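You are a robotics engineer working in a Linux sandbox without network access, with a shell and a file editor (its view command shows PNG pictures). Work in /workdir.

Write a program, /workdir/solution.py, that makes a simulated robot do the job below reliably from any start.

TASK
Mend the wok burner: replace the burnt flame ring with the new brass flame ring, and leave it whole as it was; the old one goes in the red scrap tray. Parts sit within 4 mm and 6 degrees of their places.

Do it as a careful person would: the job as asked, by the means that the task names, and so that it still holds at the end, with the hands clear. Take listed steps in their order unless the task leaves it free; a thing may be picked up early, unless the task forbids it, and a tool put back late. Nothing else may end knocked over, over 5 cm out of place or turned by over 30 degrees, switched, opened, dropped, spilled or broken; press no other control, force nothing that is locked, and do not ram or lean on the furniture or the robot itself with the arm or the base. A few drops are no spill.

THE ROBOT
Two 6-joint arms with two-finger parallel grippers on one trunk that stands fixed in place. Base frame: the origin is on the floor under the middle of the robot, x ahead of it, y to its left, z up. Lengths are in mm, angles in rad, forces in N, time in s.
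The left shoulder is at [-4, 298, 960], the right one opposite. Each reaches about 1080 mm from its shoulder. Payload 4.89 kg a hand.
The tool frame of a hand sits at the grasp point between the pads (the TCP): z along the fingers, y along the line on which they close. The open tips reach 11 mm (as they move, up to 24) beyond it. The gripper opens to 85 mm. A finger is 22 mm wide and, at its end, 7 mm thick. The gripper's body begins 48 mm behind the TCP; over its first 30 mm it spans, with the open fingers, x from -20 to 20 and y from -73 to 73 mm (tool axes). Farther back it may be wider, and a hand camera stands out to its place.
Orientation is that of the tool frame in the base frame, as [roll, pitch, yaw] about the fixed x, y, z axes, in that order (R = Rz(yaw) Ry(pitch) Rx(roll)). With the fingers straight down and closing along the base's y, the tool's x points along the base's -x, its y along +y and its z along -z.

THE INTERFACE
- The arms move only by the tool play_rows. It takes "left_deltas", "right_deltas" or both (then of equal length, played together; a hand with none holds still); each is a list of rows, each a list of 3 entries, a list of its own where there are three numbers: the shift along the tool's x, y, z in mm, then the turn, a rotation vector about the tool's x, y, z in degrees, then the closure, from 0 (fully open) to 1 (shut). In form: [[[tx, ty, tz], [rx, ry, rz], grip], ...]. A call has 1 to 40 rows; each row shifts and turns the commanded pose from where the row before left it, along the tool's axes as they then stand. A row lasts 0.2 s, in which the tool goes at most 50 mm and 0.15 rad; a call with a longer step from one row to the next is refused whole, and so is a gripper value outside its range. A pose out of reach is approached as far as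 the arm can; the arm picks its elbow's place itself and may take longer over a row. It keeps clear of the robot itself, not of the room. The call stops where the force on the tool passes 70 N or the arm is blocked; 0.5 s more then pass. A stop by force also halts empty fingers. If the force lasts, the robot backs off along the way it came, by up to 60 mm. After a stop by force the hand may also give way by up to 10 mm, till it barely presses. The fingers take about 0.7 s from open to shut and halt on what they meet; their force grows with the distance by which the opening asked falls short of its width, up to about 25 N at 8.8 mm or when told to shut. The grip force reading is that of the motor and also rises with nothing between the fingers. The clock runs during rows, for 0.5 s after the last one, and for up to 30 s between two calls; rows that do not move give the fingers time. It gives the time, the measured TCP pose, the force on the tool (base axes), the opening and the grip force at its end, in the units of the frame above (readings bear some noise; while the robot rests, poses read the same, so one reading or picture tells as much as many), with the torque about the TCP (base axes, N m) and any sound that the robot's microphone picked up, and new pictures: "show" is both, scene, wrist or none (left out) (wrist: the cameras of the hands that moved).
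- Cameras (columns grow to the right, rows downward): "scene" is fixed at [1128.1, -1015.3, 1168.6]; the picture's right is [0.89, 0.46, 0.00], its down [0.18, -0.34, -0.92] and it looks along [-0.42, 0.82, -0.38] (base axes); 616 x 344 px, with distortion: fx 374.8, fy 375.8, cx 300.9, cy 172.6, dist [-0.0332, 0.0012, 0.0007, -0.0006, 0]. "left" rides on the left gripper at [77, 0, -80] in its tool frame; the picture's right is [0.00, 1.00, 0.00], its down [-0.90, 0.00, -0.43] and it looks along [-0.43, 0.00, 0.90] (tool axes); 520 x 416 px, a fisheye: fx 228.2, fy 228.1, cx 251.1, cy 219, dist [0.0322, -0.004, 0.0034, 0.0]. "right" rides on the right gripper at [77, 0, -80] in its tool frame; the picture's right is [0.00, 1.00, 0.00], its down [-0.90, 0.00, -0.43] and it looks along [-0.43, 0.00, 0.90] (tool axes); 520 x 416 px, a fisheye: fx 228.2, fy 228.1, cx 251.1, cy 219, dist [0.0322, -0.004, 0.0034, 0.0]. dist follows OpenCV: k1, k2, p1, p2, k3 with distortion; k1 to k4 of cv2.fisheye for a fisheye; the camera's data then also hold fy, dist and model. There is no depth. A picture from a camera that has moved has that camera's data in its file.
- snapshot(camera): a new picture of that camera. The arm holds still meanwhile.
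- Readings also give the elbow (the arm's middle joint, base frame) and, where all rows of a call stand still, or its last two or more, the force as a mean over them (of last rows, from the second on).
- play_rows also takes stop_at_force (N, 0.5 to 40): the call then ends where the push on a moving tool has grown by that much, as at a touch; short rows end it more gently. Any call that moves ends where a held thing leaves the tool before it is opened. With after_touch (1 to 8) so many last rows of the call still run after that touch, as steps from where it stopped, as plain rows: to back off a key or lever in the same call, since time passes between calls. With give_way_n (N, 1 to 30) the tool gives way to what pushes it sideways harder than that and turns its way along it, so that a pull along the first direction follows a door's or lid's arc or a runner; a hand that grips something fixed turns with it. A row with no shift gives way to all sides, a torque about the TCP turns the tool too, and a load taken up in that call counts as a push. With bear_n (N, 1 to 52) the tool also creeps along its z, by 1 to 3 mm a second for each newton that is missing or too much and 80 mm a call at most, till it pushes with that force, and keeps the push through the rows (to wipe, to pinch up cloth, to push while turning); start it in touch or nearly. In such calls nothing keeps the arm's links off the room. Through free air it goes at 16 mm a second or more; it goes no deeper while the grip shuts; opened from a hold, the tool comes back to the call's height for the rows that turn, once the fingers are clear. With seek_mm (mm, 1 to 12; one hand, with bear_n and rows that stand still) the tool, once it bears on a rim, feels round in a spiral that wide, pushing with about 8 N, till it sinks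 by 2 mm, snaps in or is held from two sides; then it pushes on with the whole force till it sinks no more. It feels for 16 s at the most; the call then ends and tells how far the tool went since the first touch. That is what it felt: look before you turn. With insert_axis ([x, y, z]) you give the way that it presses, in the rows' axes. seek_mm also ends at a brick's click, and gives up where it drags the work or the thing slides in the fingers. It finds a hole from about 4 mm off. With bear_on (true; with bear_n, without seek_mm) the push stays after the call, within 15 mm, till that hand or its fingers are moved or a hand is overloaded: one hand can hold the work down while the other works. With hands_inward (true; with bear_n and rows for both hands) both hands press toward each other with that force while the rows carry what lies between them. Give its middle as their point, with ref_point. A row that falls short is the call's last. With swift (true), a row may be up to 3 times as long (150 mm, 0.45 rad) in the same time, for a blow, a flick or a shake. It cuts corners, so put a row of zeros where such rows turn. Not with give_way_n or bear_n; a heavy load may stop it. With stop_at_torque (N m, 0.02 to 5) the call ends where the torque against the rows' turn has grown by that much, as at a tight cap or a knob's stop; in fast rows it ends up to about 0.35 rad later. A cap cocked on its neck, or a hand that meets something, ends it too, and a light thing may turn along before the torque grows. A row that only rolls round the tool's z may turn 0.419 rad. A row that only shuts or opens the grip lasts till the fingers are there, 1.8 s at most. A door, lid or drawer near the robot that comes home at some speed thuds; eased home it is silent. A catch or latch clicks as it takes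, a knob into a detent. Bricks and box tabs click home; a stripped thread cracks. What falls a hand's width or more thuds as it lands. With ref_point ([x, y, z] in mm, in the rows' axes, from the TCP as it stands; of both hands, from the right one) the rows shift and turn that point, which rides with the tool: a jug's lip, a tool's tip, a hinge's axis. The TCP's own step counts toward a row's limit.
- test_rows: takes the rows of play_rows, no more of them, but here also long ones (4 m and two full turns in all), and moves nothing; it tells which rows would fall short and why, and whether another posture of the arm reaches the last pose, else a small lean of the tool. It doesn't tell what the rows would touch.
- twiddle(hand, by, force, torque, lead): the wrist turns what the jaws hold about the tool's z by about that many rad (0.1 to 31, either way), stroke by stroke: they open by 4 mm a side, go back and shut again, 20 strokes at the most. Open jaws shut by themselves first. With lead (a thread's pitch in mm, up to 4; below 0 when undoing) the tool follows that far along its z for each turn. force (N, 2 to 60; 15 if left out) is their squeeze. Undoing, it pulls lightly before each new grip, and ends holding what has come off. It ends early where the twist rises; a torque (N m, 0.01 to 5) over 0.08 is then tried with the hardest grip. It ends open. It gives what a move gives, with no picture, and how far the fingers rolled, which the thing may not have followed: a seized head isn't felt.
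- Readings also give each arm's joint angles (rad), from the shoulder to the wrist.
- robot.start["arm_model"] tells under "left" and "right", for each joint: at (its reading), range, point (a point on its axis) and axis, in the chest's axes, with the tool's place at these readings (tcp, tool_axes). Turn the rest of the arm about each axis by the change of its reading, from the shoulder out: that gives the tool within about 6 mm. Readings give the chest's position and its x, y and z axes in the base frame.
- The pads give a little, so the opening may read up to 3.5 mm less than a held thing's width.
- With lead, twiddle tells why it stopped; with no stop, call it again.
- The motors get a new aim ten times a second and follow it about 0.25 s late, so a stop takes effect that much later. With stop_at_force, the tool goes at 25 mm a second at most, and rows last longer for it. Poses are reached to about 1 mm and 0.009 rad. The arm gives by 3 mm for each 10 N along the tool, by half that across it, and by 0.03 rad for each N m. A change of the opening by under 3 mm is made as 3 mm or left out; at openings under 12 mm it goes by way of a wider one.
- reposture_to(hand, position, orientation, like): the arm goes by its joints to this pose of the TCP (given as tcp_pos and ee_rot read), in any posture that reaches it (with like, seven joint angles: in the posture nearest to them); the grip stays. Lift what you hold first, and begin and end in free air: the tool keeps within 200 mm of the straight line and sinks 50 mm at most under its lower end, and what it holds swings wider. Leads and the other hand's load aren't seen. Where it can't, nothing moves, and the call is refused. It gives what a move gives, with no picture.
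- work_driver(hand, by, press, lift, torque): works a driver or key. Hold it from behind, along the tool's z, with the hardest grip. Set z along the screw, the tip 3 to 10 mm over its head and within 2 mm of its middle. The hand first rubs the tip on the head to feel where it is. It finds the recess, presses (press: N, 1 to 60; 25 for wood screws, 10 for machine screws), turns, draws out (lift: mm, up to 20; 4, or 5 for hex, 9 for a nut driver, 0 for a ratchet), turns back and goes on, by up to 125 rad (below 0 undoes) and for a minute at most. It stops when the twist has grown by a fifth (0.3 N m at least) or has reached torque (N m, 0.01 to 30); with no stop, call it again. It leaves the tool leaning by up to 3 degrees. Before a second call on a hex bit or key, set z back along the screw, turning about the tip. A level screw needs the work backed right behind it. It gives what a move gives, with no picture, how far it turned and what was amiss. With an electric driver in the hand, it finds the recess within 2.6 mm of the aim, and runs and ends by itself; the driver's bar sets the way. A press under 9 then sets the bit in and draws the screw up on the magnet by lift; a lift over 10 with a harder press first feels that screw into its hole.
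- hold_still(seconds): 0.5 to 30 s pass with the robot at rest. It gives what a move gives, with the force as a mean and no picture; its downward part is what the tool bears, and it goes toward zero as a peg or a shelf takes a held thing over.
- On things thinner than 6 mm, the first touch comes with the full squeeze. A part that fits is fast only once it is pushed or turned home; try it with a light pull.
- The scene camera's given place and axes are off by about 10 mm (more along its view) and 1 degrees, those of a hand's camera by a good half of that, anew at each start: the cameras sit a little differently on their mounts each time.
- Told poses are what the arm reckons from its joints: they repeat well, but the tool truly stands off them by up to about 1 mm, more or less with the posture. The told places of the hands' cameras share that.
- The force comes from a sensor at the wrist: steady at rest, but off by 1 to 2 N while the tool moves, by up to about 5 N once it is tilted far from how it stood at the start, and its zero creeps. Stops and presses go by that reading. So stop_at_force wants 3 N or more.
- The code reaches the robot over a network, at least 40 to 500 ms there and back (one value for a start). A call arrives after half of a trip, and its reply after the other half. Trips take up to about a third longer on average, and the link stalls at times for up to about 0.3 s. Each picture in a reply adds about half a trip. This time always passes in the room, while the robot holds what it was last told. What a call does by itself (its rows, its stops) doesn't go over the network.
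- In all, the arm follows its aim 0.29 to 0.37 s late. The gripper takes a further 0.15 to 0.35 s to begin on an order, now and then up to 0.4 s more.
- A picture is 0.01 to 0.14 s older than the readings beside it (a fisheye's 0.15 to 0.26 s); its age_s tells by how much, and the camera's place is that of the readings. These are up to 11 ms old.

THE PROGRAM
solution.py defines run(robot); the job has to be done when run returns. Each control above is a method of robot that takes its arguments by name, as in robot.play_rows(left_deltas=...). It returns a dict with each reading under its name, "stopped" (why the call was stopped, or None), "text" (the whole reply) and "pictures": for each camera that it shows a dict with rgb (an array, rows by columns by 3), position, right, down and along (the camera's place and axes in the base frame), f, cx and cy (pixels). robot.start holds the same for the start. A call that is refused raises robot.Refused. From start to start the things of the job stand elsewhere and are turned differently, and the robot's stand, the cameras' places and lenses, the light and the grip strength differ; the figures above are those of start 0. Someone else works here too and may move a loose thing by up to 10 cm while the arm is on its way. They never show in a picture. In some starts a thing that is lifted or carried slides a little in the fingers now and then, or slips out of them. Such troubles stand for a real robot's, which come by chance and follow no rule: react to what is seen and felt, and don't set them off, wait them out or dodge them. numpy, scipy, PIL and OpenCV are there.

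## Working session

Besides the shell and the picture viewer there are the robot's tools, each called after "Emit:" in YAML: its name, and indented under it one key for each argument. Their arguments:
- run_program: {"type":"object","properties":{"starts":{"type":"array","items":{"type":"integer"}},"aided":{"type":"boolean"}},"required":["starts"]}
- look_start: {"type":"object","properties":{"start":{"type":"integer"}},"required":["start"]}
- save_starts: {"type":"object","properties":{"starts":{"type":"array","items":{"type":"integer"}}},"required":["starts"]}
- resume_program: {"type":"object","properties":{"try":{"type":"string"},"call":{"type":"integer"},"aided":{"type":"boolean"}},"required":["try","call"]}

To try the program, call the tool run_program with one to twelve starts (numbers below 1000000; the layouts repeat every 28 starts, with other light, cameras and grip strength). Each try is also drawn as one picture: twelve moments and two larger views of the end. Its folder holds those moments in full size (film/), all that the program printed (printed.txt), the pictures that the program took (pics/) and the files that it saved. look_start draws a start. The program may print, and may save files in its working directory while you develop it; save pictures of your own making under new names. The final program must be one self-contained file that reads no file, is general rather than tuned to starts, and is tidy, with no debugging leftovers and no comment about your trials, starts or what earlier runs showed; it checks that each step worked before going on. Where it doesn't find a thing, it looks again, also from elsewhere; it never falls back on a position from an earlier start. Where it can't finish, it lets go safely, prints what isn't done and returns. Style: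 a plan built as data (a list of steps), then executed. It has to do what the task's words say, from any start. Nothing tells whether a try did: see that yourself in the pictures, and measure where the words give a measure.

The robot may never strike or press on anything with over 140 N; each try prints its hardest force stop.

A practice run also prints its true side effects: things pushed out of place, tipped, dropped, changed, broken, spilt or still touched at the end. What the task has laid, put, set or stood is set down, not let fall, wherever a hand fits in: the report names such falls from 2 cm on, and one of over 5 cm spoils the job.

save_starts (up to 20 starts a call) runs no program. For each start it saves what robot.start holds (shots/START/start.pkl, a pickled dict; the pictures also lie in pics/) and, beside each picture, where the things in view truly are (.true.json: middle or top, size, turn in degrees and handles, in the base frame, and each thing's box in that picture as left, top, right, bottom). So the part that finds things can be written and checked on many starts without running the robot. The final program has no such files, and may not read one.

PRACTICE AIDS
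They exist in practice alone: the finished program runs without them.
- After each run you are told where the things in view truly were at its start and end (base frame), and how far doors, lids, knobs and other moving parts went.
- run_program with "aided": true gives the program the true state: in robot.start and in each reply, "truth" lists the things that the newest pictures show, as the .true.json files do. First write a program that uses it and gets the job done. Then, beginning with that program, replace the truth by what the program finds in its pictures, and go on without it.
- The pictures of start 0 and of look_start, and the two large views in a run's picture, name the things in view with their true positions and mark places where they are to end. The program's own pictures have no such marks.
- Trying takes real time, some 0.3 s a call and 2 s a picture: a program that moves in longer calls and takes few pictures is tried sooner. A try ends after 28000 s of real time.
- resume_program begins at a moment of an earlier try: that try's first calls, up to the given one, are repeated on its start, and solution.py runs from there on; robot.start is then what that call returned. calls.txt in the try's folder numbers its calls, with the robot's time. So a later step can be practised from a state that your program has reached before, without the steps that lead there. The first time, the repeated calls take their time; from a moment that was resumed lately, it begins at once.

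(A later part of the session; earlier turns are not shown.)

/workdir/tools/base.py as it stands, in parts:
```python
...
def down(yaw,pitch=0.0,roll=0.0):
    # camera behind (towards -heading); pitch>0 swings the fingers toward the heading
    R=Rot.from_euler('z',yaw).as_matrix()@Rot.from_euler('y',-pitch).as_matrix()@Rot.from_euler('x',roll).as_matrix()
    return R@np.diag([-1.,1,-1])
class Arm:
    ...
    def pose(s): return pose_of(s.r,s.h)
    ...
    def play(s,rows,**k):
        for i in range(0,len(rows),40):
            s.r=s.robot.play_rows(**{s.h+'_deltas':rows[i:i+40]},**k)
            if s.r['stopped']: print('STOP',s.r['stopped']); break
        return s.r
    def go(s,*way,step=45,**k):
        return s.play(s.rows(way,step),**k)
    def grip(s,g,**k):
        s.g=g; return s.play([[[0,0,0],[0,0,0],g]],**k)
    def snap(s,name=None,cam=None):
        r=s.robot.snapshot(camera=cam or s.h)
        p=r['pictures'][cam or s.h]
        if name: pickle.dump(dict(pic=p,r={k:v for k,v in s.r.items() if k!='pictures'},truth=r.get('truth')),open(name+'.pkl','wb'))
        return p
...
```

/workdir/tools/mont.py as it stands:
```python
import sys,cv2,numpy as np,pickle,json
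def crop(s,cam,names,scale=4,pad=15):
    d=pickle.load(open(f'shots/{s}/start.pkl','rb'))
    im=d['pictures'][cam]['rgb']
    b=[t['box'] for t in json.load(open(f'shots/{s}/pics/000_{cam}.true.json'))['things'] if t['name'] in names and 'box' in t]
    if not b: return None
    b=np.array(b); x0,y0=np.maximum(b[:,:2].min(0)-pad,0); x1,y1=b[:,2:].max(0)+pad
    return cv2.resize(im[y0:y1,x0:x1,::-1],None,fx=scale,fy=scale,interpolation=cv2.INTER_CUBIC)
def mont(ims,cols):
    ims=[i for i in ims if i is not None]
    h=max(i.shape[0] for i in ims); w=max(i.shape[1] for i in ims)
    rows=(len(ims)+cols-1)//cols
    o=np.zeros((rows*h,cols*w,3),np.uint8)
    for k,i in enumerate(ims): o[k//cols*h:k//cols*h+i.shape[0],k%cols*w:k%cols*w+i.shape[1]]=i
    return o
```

Emit:
run_program:
  starts: [0]
  aided: true

```text
start 0: the program ran to its end; ended at 35 s after 21 calls; force stops 0; side effects: none; picture: runs/004_start0/film.png
truly, at the start (base frame, mm): wok burner frame middle [836.0, -240.0, 782.0], turned -60.0 degrees; wind shield middle [844.0, -236.0, 821.0], turned -60.0 degrees; brass flame ring middle [568.0, -92.0, 751.0], turned 34.0 degrees; burner cap middle [844.0, -236.0, 826.0], turned -60.0 degrees; pan support middle [917.0, -194.0, 840.0], turned 30.0 degrees; pan support middle [771.0, -193.0, 840.0], turned 150.0 degrees; pan support middle [843.0, -321.0, 840.0], turned -90.0 degrees; burnt flame ring middle [844.0, -236.0, 811.0], turned -60.0 degrees; red scrap tray top [1030.0, -440.0, 744.0], turned -41.0 degrees; slotted block middle [700.0, 7.0, 753.0], turned -45.0 degrees
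truly, at the end (base frame, mm): wok burner frame middle [836.0, -240.0, 782.0], turned -60.0 degrees; wind shield middle [844.0, -236.0, 821.0], turned -60.0 degrees; brass flame ring middle [568.0, -92.0, 751.0], turned 34.0 degrees; burner cap middle [844.0, -236.0, 826.0], turned -60.0 degrees; pan support middle [917.0, -194.0, 840.0], turned 30.0 degrees; pan support middle [771.0, -193.0, 840.0], turned 150.0 degrees; pan support middle [843.0, -321.0, 840.0], turned -90.0 degrees; burnt flame ring middle [844.0, -236.0, 811.0], turned -60.0 degrees; red scrap tray top [1030.0, -440.0, 744.0], turned -41.0 degrees; red scrap tray middle [1030.0, -440.0, 751.0], turned -41.0 degrees; slotted block middle [700.0, 7.0, 753.0], turned -45.0 degrees
0.8, 54.5, 1109.1]
left_ee_rot: [-3.141, 0.0, 3.14]
left_contact_force: [-0.2, -0.4, -0.2]
left_ft_torque: [0.05, 0.0, 0.01]
left_width: 85.3
left_finger_force: 0.0
left_joint angles: [0.482, 0.099, 0.0, 1.552, 1.651, 1.571, 0.48]
left_elbow: [93.8, 393.9, 1383.0]
right_tcp_pos: [731.8, 38.0, 846.8]
right_ee_rot: [-3.138, 0.003, -2.367]
right_contact_force: [0.1, 0.2, -0.2]
right_ft_torque: [-0.03, 0.01, 0.01]
right_width: 85.3
right_finger_force: 0.1
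right_joint angles: [0.433, 0.901, 0.0, 1.021, 1.927, 1.573, -0.342]
right_elbow: [360.0, -274.0, 1224.0]
right joints allow a turn about the tool's z of: [3.316, -2.618]
chest position: [0.1, 0.1, 960.1]
chest axes: [[1.0, 0.0, -0.0001], [0.0, 1.0, 0.0], [0.0001, 0.0, 1.0]]
leaf [ 845.83130087  -43.05008739 1074.12856704]
time_s: 30.7
left_tcp_pos: [470.9, 54.5, 1109.1]
left_ee_rot: [-3.141, 0.0, 3.14]
left_contact_force: [-0.1, -0.2, 0.3]
left_ft_torque: [0.03, 0.0, 0.01]
left_width: 85.3
left_finger_force: 0.0
left_joint angles: [0.482, 0.101, 0.0, 1.552, 1.651, 1.571, 0.48]
left_elbow: [95.1, 394.1, 1383.1]
right_tcp_pos: [846.2, -42.9, 1074.4]
right_ee_rot: [-3.14, 0.7, -2.358]
right_contact_force: [-1.0, -0.3, -0.2]
right_ft_torque: [-0.02, -0.16, -0.07]
right_width: 85.3
right_finger_force: 0.0
right_joint angles: [0.192, 0.637, 0.0, 1.19, 2.438, 1.204, -0.475]
right_elbow: [306.9, -365.1, 1302.1]
right joints allow a turn about the tool's z of: [3.491, -2.443]
chest position: [0.0, 0.1, 960.1]
chest axes: [[1.0, -0.0001, 0.0], [0.0001, 1.0, 0.0], [0.0, 0.0, 1.0]]
tray [1025.23833305 -440.          916.98378153]
time_s: 34.1
left_tcp_pos: [470.8, 54.7, 1109.1]
left_ee_rot: [-3.141, 0.0, -3.141]
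left_contact_force: [0.1, -0.2, -0.2]
left_ft_torque: [0.03, 0.01, 0.0]
left_width: 85.3
left_finger_force: 0.0
left_joint angles: [0.482, 0.099, 0.0, 1.552, 1.651, 1.571, 0.48]
left_elbow: [94.0, 393.9, 1383.0]
right_tcp_pos: [988.2, -360.1, 1072.9]
right_ee_rot: [3.103, 0.302, -2.997]
right_contact_force: [0.1, -0.4, -0.1]
right_ft_torque: [0.04, 0.0, 0.01]
right_width: 85.3
right_finger_force: 0.1
right_joint angles: [-0.11, 1.131, 0.0, 0.089, 1.503, 1.459, -0.244]
right_elbow: [442.9, -454.9, 1141.0]
right hand out of reach, approached as far as the arm can: row 10 (row 10: joint 3 at its end (1 is at the shoulder); short by 44.0 mm and 0.087 rad)
right joints allow a turn about the tool's z of: [3.142, -2.793]
chest position: [0.0, 0.1, 960.1]
chest axes: [[1.0, 0.0, 0.0], [0.0, 1.0, 0.0], [0.0, 0.0, 1.0]]
```

```bash
cd /workdir; ls runs/004_start0 runs/004_start0/pics; head -c 1500 runs/004_start0/printed.txt; cat runs/004_start0/calls.txt; cat > tools/show.py <<'E'
import sys,cv2,numpy as np,pickle
sys.path.insert(0,'/workdir/tools')
from mont import mont
# usage: show.py out cols scale files...
out,cols,sc=sys.argv[1],int(sys.argv[2]),float(sys.argv[3])
ims=[]
for f in sys.argv[4:]:
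    crop=None
    if '@' in f: f,c=f.split('@'); crop=[int(x) for x in c.split(',')]
    im=pickle.load(open(f,'rb'))['pic']['rgb'][...,::-1] if f.endswith('pkl') else cv2.imread(f)
    if crop: im=im[crop[1]:crop[3],crop[0]:crop[2]]
    im=cv2.resize(np.ascontiguousarray(im),None,fx=sc,fy=sc,interpolation=cv2.INTER_CUBIC)
    cv2.putText(im,f.split('/')[-1][:-4],(3,14),0,0.5,(0,255,255),1)
    ims.append(im)
cv2.imwrite(out,mont(ims,cols))
E
R=runs/004_start0; python3 tools/show.py tmp/a.png 2 1.9 $R/top{1,2,3,4}.pkl;python3 tools/show.py tmp/b.png 2 1.9 $R/{ring1,ring2,block,leaf}.pkl
```

```text
runs/004_start0:
block.pkl
calls.txt
film
film.png
leaf.pkl
pics
printed.txt
ring1.pkl
ring2.pkl
solution.py
top1.pkl
top2.pkl
top3.pkl
top4.pkl
top5.pkl
tray.pkl

runs/004_start0/pics:
000_left.json
000_left.png
000_right.json
000_right.png
000_scene.json
000_scene.png
002_right.json
002_right.png
003_right.json
003_right.png
006_right.json
006_right.png
008_right.json
008_right.png
011_right.json
011_right.png
013_right.json
013_right.png
016_right.json
016_right.png
018_right.json
018_right.png
021_right.json
021_right.png
023_right.json
023_right.png
026_right.json
026_right.png
[{'name': 'wok burner frame', 'centre': [836.0, -240.0, 782.0], 'size': [231.0, 274.0, 85.0], 'yaw': -60.0, 'tilt': 0, 'foot_top_z': [740.0, 825.0]}, {'name': 'wind shield', 'centre': [844.0, -236.0, 821.0], 'size': [154.0, 154.0, 30.0], 'yaw': -60.0, 'tilt': 0, 'foot_top_z': [806.0, 836.0]}, {'name': 'brass flame ring', 'centre': [568.0, -92.0, 751.0], 'size': [102.0, 102.0, 22.0], 'yaw': 34.0, 'tilt': 0, 'foot_top_z': [740.0, 762.0]}, {'name': 'burner cap', 'centre': [844.0, -236.0, 826.0], 'size': [52.0, 52.0, 26.0], 'yaw': -60.0, 'tilt': 0, 'foot_top_z': [813.0, 839.0]}, {'name': 'pan support',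 'centre': [917.0, -194.0, 840.0], 'size': [73.0, 12.0, 70.0], 'yaw': 30.0, 'tilt': 0, 'foot_top_z': [805.0, 875.0]}, {'name': 'pan support', 'centre': [771.0, -193.0, 840.0], 'size': [73.0, 12.0, 70.0], 'yaw': 150.0, 'tilt': 0, 'foot_top_z': [805.0, 875.0]}, {'name': 'pan support', 'centre': [843.0, -321.0, 840.0], 'size': [73.0, 12.0, 70.0], 'yaw': -90.0, 'tilt': 0, 'foot_top_z': [805.0, 875.0]}, {'name': 'burnt flame ring', 'centre': [844.0, -236.0, 811.0], 'size': [102.0, 102.0, 22.0], 'yaw': -60.0, 'tilt': 0, 'foot_top_z': [800.0, 822.0]}, {'name': 'red scrap tray', 'top': [1030.0, -440.0, 744.0], 'size': [140.0, 160.0], 'yaw': -41.0}, {'name': 'slotted block', 'centre': [700.0, 7.0, 753.0], 'size': [190.0, 75.0, 27.0], 'yaw': -45.0, 'tilt': 0, 'foot_top_z': [740.0, 767.0]}]
top1 [ 870.56811772 -236.          994.38526932]
time_s: 3.4
left_tcp_pos: [470.7, 54.7, 1109.2]
left_ee1 3.4 s play_rows
2 3.6 s snapshot
3 3.9 s snapshot
4 5.6 s play_rows
5 5.8 s snapshot
6 8.6 s play_rows
7 8.8 s snapshot
8 11.2 s play_rows
9 11.4 s snapshot
10 15.6 s play_rows
11 15.8 s snapshot
12 19.5 s play_rows
13 19.7 s snapshot
14 23.1 s play_rows
15 23.3 s snapshot
16 27.2 s play_rows
17 27.4 s snapshot
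18 30.7 s play_rows
19 30.9 s snapshot
20 34.1 s play_rows
21 34.3 s snapshot
```

View /workdir/tmp/a.png

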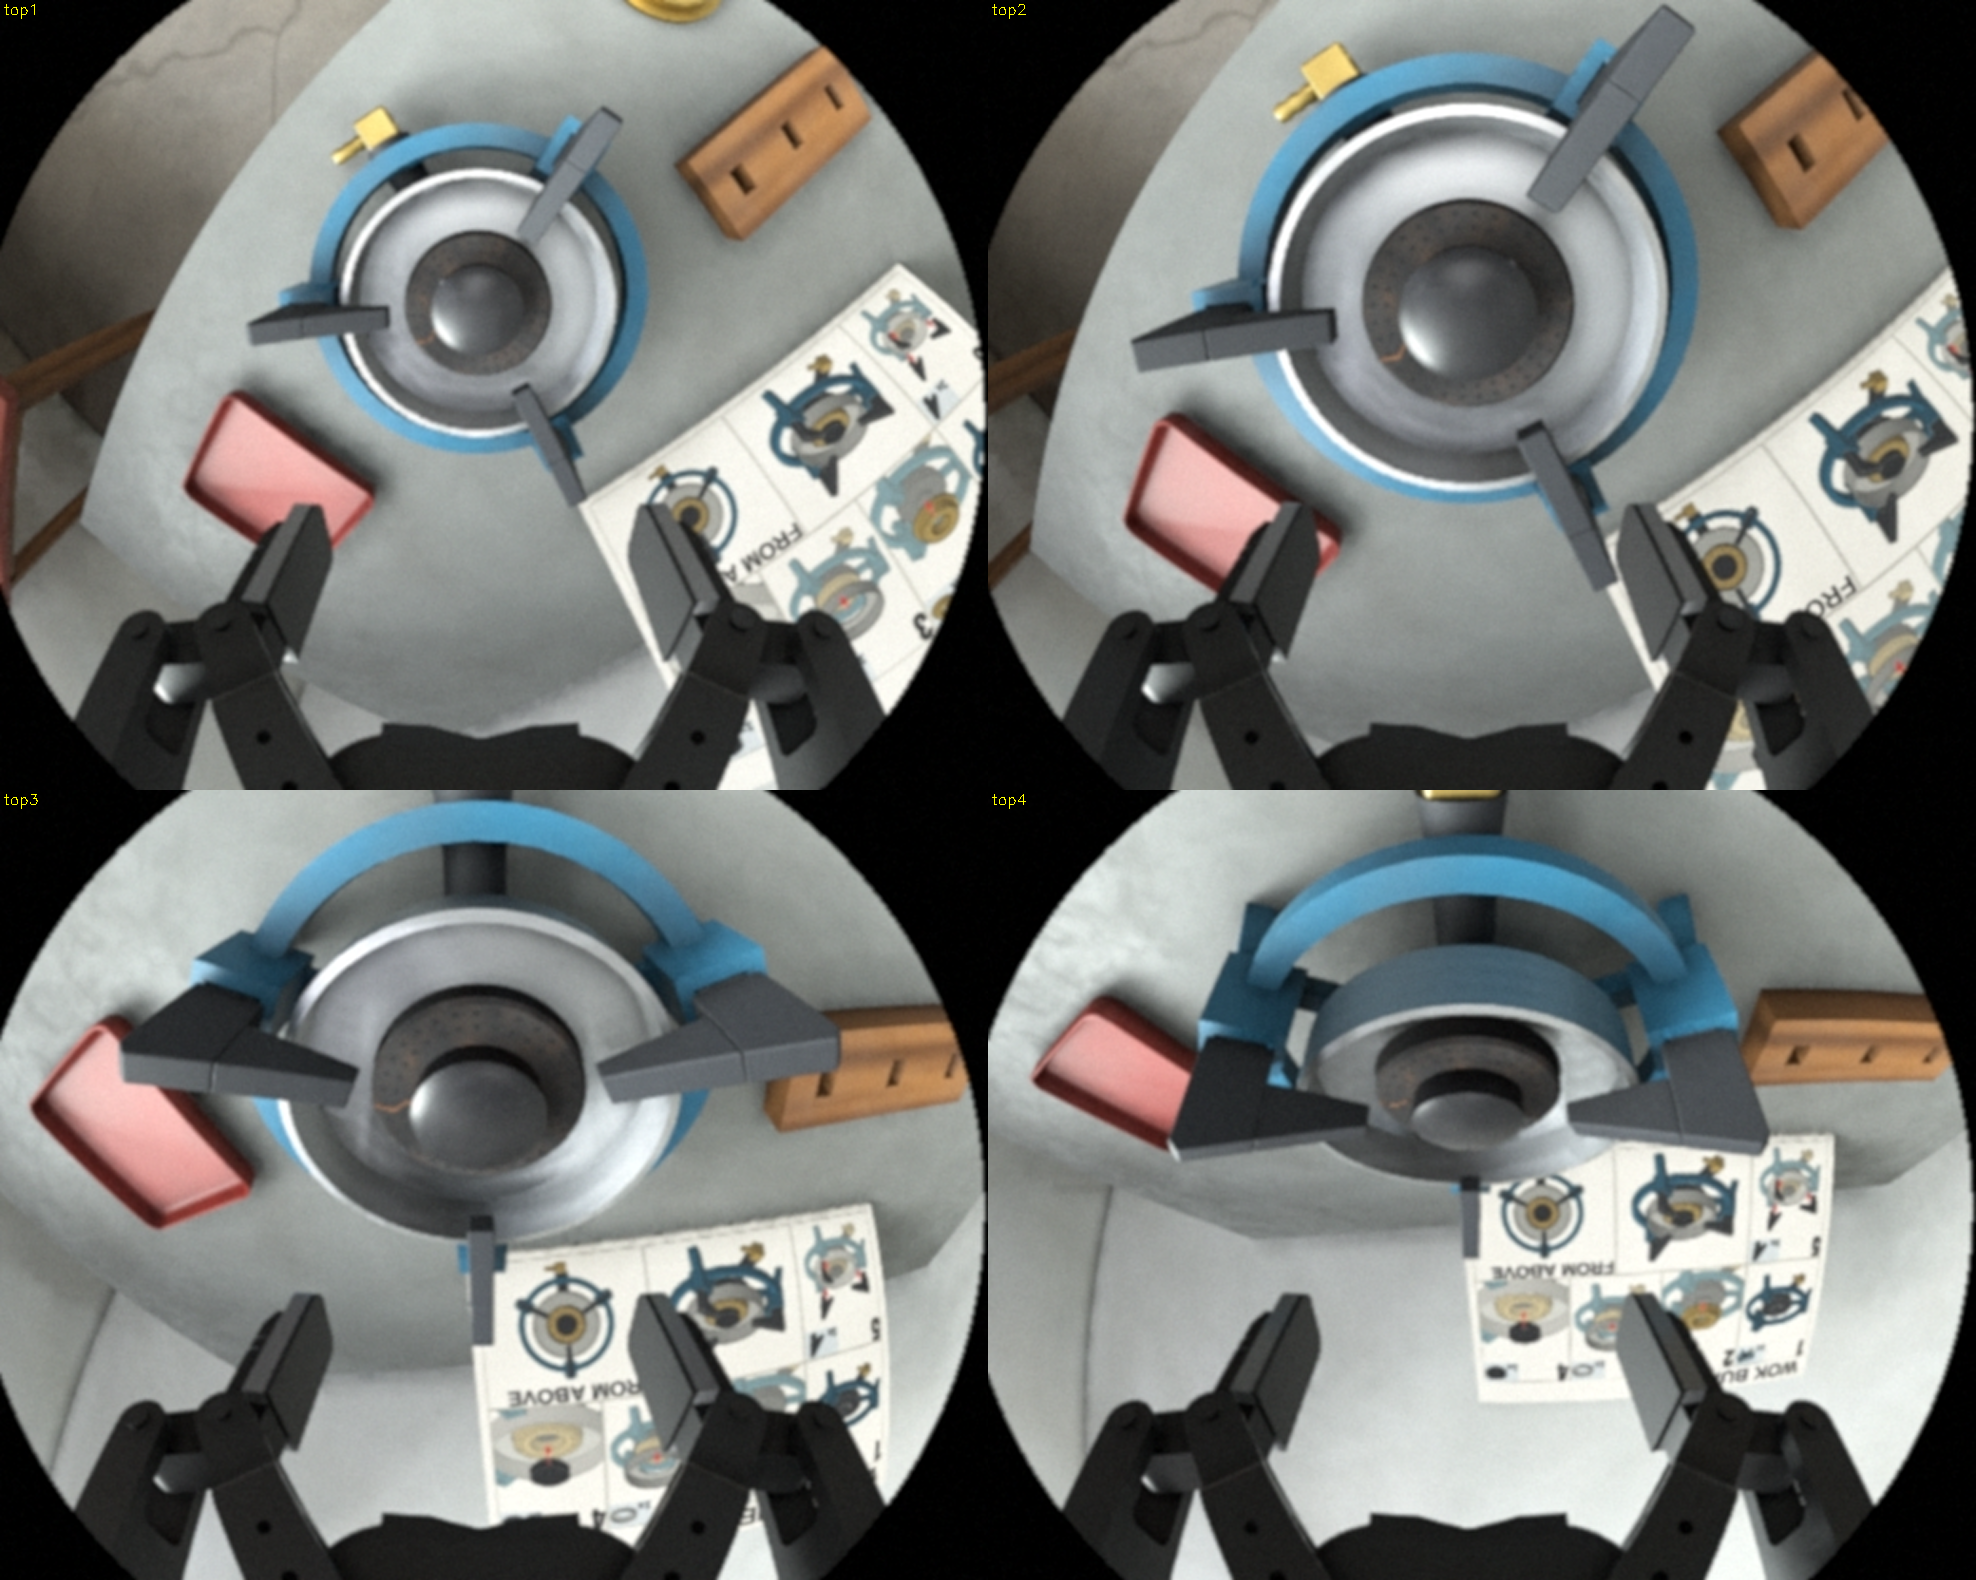

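View /workdir/tmp/b.png

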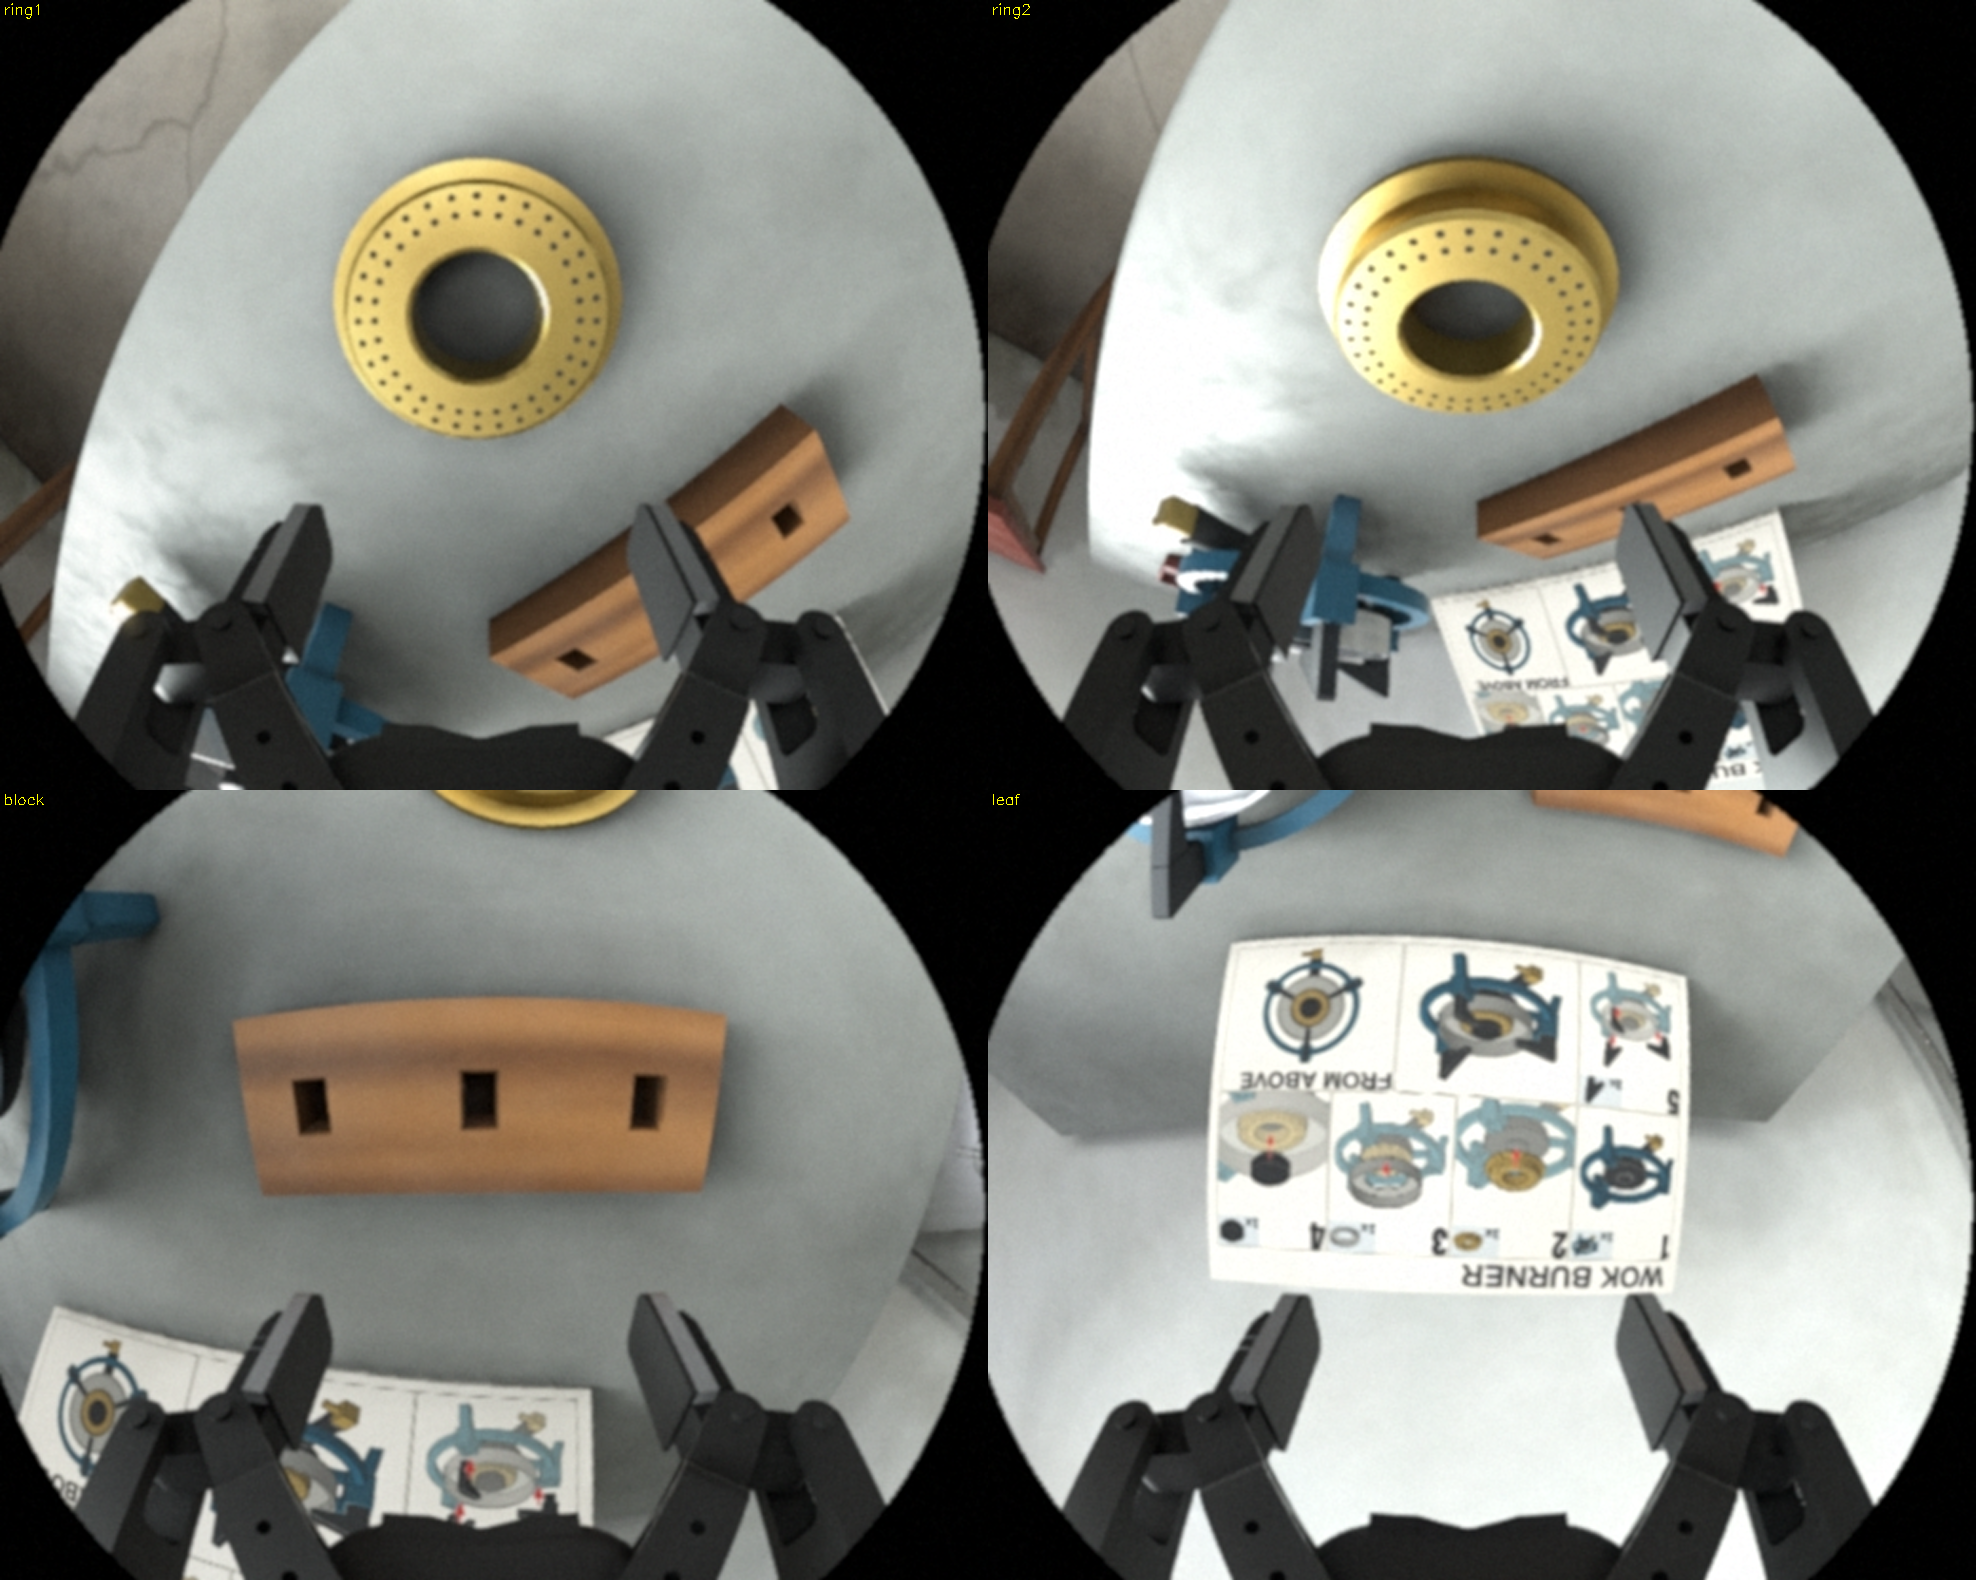

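```bash
cd /workdir; cat > tools/cam.py <<'E'
import numpy as np, cv2, pickle
from scipy.spatial.transform import Rotation as Rot
class Cam:
    def __init__(s,p,corr=None):
        s.rgb=p['rgb']; s.p=p
        R=np.array([p['right'],p['down'],p['along']],float).T
        u,_,vt=np.linalg.svd(R); s.R0=u@vt; s.t0=np.array(p['position'],float)
        s.set(np.zeros(6) if corr is None else corr)
    def set(s,c):
        s.t=s.t0+s.R0@c[:3]; s.R=s.R0@Rot.from_rotvec(c[3:6]).as_matrix(); return s
    def proj(s,P):
        q=(np.asarray(P,float)-s.t)@s.R; p=s.p; k=p['dist']
        if p['model']=='fisheye':
            r=np.hypot(q[...,0],q[...,1])+1e-9; th=np.arctan2(r,q[...,2]); t2=th*th
            d=th*(1+t2*(k[0]+t2*(k[1]+t2*(k[2]+t2*k[3]))))/r
            x,y=q[...,0]*d,q[...,1]*d
        else:
            a,b=q[...,0]/q[...,2],q[...,1]/q[...,2]; r2=a*a+b*b; g=1+r2*(k[0]+r2*(k[1]+r2*k[4]))
            x=a*g+2*k[2]*a*b+k[3]*(r2+2*a*a); y=b*g+k[2]*(r2+2*b*b)+2*k[3]*a*b
        return np.stack([p['f']*x+p['cx'],p['fy']*y+p['cy']],-1)
    def ray(s,uv):
        p=s.p;k=p['dist']; uv=np.asarray(uv,float)
        x=(uv[...,0]-p['cx'])/p['f']; y=(uv[...,1]-p['cy'])/p['fy']; d=np.hypot(x,y)+1e-12; th=d.copy()
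        for _ in range(8):
            t2=th*th; th=d/(1+t2*(k[0]+t2*(k[1]+t2*(k[2]+t2*k[3]))))
        return np.stack([np.sin(th)*x/d,np.sin(th)*y/d,np.cos(th)],-1)@s.R.T
    def plane(s,o,u,v,ur,vr,res):
        a=np.arange(ur[0],ur[1],res); b=np.arange(vr[0],vr[1],res)
        P=np.array(o)+a[None,:,None]*np.array(u)+b[:,None,None]*np.array(v)
        m=s.proj(P).astype(np.float32)
        return cv2.remap(s.rgb,m[...,0],m[...,1],cv2.INTER_CUBIC)
def load(f,corr=None):
    d=pickle.load(open(f,'rb')); c=Cam(d['pic'],corr); c.d=d; return c
def grid(im,ur,vr,res,step=10):
    im=np.ascontiguousarray(im[...,::-1]); o=im.copy()
    for a in np.arange(np.ceil(ur[0]/step)*step,ur[1],step):
        x=int(round((a-ur[0])/res)); cv2.line(o,(x,0),(x,im.shape[0]),(0,255,0),1)
    for a in np.arange(np.ceil(vr[0]/step)*step,vr[1],step):
        x=int(round((a-vr[0])/res)); cv2.line(o,(0,x),(im.shape[1],x),(0,255,0),1)
    im=cv2.addWeighted(im,0.75,o,0.25,0)
    for a in np.arange(np.ceil(ur[0]/step)*step,ur[1],step):
        cv2.putText(im,'%d'%a,(int((a-ur[0])/res)+1,10),0,0.35,(0,0,255),1)
    for a in np.arange(np.ceil(vr[0]/step)*step,vr[1],step):
        cv2.putText(im,'%d'%a,(1,int((a-vr[0])/res)-1),0,0.35,(0,0,255),1)
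    return im
E
cat tools/base.py > solution.py; cat >> solution.py <<'E'
def U(a): return np.array([np.cos(a),np.sin(a),0])
Z=np.array([0,0,1.])
def run(robot):
    A=Arm(robot,'right'); L=Arm(robot,'left')
    L.go(([470,330,1110],None))
    B=np.array([844,-236,0.]); K=np.array([700,7,0.])
    def st(n): 
        r=A.r; print(n,r['time_s'],r['right_tcp_pos'],r['right_ee_rot'],'F',r['right_contact_force'],r['right_ft_torque'],'w',r['right_width'],r['right_finger_force'],r['stopped'], [l for l in r['text'].split('\n') if not l.startswith(('left','right_','chest','time','right joints'))])
    def view(name,target,dist,yaw,pitch):
        R=down(yaw,pitch)
        along=R@np.array([-0.43,0,0.90]); dn=R@np.array([-0.9,0,-0.43])
        d=along*np.cos(0.25)-dn*np.sin(0.25)
        cam=np.array(target)-d*dist
        p=cam-R@np.array([77,0,-80.])
        p0,_=A.pose()
        z=max(p0[2],p[2],950)
        A.go(([*p0[:2],z],None),([*p[:2],z],R),(p,R))
        A.snap(name)
    # support at -90 deg: heading +90 (camera outside)
    a=np.radians(-90)
    R=down(a+np.pi)
    A.g=0.5
    A.go((B+U(a)*105+Z*940,R)); st('above'); A.snap('s_above')
    A.go((B+U(a)*105+Z*858,R),step=20); st('at'); A.snap('s_at')
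    A.grip(1.0); st('grip'); A.snap('s_grip')
    A.go((B+U(a)*105+Z*890,R),step=8); st('lift'); A.snap('s_lift')
    A.go((B+U(a)*105+Z*950,R),step=20); st('lift'); A.snap('s_lift2')
    # show it to the left hand
    P=np.array([560,-60,960.])
    A.go((P,down(0))); st('show')
    R2=down(-np.pi/2,1.1)
    L.go(([560,200,1000],R2),([560,30,900],R2))
    L.snap('s_side')
    A.go((P,down(0.8)));L.snap('s_side2')
    A.go((P,down(1.57)));L.snap('s_side3')
    L.go(([560,200,1000],R2),([470,330,1110],down(0)))
    view('blk1',K+Z*767,260,0.785,0)
    view('sock1',B+U(a)*110+Z*825,250,1.57,0)
E
```

```text
(no output)
```

Emit:
run_program:
  starts: [0]
  aided: true

```text
start 0: the program ran to its end; ended at 38 s after 23 calls; force stops 0; side effects: burner support2 is still touched; picture: runs/005_start0/film.png
truly, at the start (base frame, mm): wok burner frame middle [836.0, -240.0, 782.0], turned -60.0 degrees; wind shield middle [844.0, -236.0, 821.0], turned -60.0 degrees; brass flame ring middle [568.0, -92.0, 751.0], turned 34.0 degrees; burner cap middle [844.0, -236.0, 826.0], turned -60.0 degrees; pan support middle [917.0, -194.0, 840.0], turned 30.0 degrees; pan support middle [771.0, -193.0, 840.0], turned 150.0 degrees; pan support middle [843.0, -321.0, 840.0], turned -90.0 degrees; burnt flame ring middle [844.0, -236.0, 811.0], turned -60.0 degrees; red scrap tray top [1030.0, -440.0, 744.0], turned -41.0 degrees; slotted block middle [700.0, 7.0, 753.0], turned -45.0 degrees
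truly, at the end (base frame, mm): wok burner frame middle [836.0, -240.0, 782.0], turned -60.0 degrees; wind shield middle [844.0, -236.0, 821.0], turned -60.0 degrees; brass flame ring middle [568.0, -92.0, 751.0], turned 34.0 degrees; burner cap middle [844.0, -236.0, 826.0], turned -60.0 degrees; pan support middle [917.0, -194.0, 840.0], turned 30.0 degrees; pan support middle [771.0, -193.0, 840.0], turned 150.0 degrees; pan support middle [844.0, -296.0, 973.0], turned -90.0 degrees; burnt flame ring middle [844.0, -236.0, 811.0], turned -60.0 degrees; red scrap tray top [1030.0, -440.0, 744.0], turned -41.0 degrees; red scrap tray middle [1030.0, -440.0, 751.0], turned -41.0 degrees; slotted block middle [700.0, 7.0, 753.0], turned -45.0 degrees
above 5.4 [843.8, -340.9, 940.1] [3.14, 0.003, -1.569] F [-0.3, 0.0, -0.4] [0.01, -0.05, 0.0] w 42.4 0.1 None []
at 7.5 [845.0, -341.6, 857.8] [-3.14, -0.003, -1.572] F [-0.2, 0.0, 0.3] [0.01, -0.02, 0.0] w 42.4 0.1 None []
grip 10.1 [844.1, -341.9, 857.7] [3.141, -0.003, -1.572] F [-2.6, -0.5, -0.2] [0.07, 0.06, -0.02] w 11.9 24.7 None []
lift 12.3 [845.2, -340.6, 890.1] [-3.14, -0.005, -1.572] F [0.1, -0.1, -2.9] [0.0, 0.0, -0.01] w 11.9 24.7 None []
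lift 14.0 [843.0, -341.1, 950.1] [3.138, 0.003, -1.573] F [0.0, -0.3, -2.6] [0.04, -0.01, -0.01] w 11.9 24.8 None []
show 17.6 [559.5, -60.5, 959.8] [3.136, 0.002, -3.14] F [0.3, -0.3, -1.9] [0.05, 0.08, 0.0] w 11.9 24.6 None []
```

```bash
cd /workdir; R=runs/005_start0; python3 tools/show.py tmp/a.png 3 1.25 $R/{s_above,s_grip,s_lift,s_lift2,s_side,s_side2,s_side3,blk1,sock1}.pkl
```

```text
(no output)
```

View /workdir/tmp/a.png

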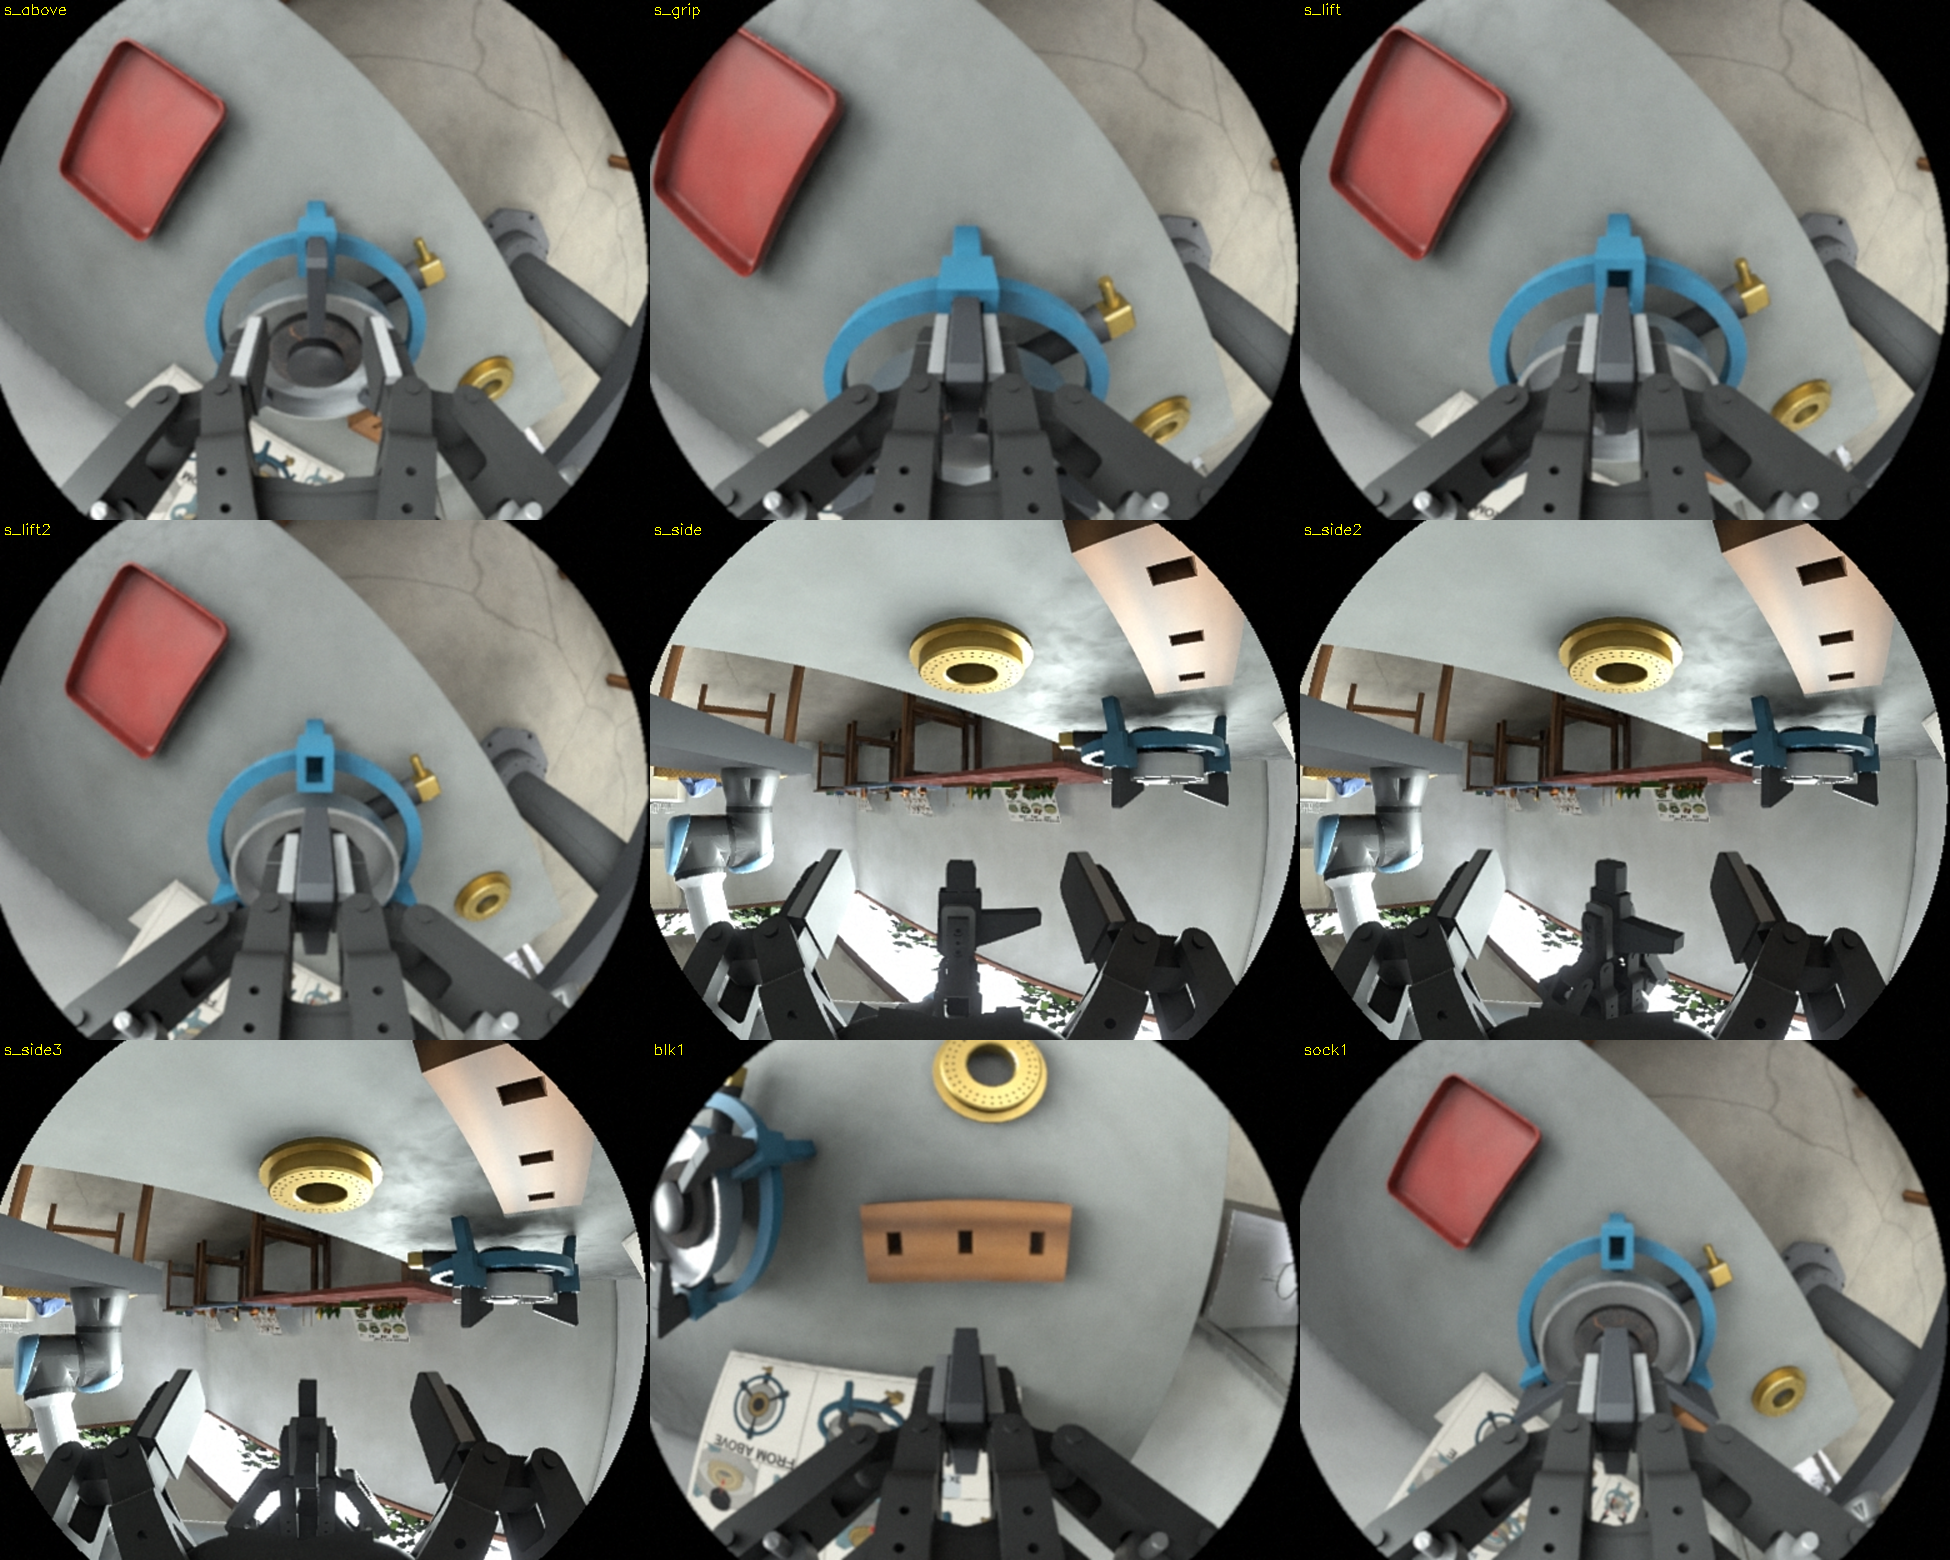

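```bash
cd /workdir; cat > tmp/m1.py <<'E'
import sys; sys.path.insert(0,'tools')
from cam import *; from mont import mont
R='runs/005_start0/'
c=load(R+'s_side.pkl')
ims=[]
ur,vr=(-40,80),(-40,70)
im=c.plane([559.5,-54.5,959.8],[1,0,0],[0,0,-1],ur,vr,0.2)
im=(255*(im/255.)**0.6).astype(np.uint8)
ims.append(grid(im,ur,vr,0.2))
c=load(R+'sock1.pkl')
ur,vr=(-50,50),(60,160)
ims.append(grid(c.plane([844,-236,825],[1,0,0],[0,-1,0],ur,vr,0.2),ur,vr,0.2))
c=load('runs/004_start0/top5.pkl')
ur,vr=(30,140),(-890,-780)
a=np.radians(30)
ims.append(grid(c.plane([844+6*np.sin(a)*-1,-236+6*np.cos(a),0],[np.cos(a),np.sin(a),0],[0,0,-1],ur,vr,0.2),ur,vr,0.2))
cv2.imwrite('tmp/a.png',mont(ims,3))
E
python3 tmp/m1.py
cat tools/base.py > solution.py; cat >> solution.py <<'E'
def run(robot):
    A=Arm(robot,'right')
    def st(n): 
        r=A.r; print(n,r['time_s'],r['right_tcp_pos'],r['right_ee_rot'],'F',r['right_contact_force'],r['right_ft_torque'],'w',r['right_width'],r['right_finger_force'],r['stopped'])
    cmd=[np.array([750,-300,950.]),down(0)]
    A.go((cmd[0],cmd[1])); st('first')
    for i in range(3):
        A.play([[[0,0,0],[0,0,0],0]]); st('zero')
    for i in range(6):
        A.play([[[0,0.3,0],[0,0,0],0]]); st('+0.3y')
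    for i in range(6):
        A.play([[[0,-0.3,0],[0,0,0],0]]); st('-0.3y')
    for i in range(4):
        A.play([[[0,0,20],[0,0,0],0]]*3); st('down')
        A.play([[[0,0,-20],[0,0,0],0]]*3); st('up')
    for i in range(3):
        A.play([[[0,0,20],[0,0,0],0]]*3+[[[0,0,0],[0,0,0],0]]*3); st('down+rest')
        A.play([[[0,0,-20],[0,0,0],0]]*3+[[[0,0,0],[0,0,0],0]]*3); st('up+rest')
    for i in range(3):
        A.play([[[30,30,0],[0,0,0],0]]*3); st('out')
        A.r=robot.hold_still(seconds=0.5); st('still')
        A.play([[[-30,-30,0],[0,0,0],0]]*3); st('in')
        A.r=robot.hold_still(seconds=0.5); st('still')
    for i in range(2):
        A.play([[[0,0,0],[0,0,20],0]]*3); st('turn')
        A.play([[[0,0,0],[0,0,-20],0]]*3); st('back')
    print(robot.test_rows(right_deltas=[[[-400,0,0],[0,0,0],0]]))
    print({k:v for k,v in robot.snapshot(camera='right').items() if k!='pictures'})
    print([x for x in dir(robot) if not x.startswith('_')])
E
```

```text
(no output)
```

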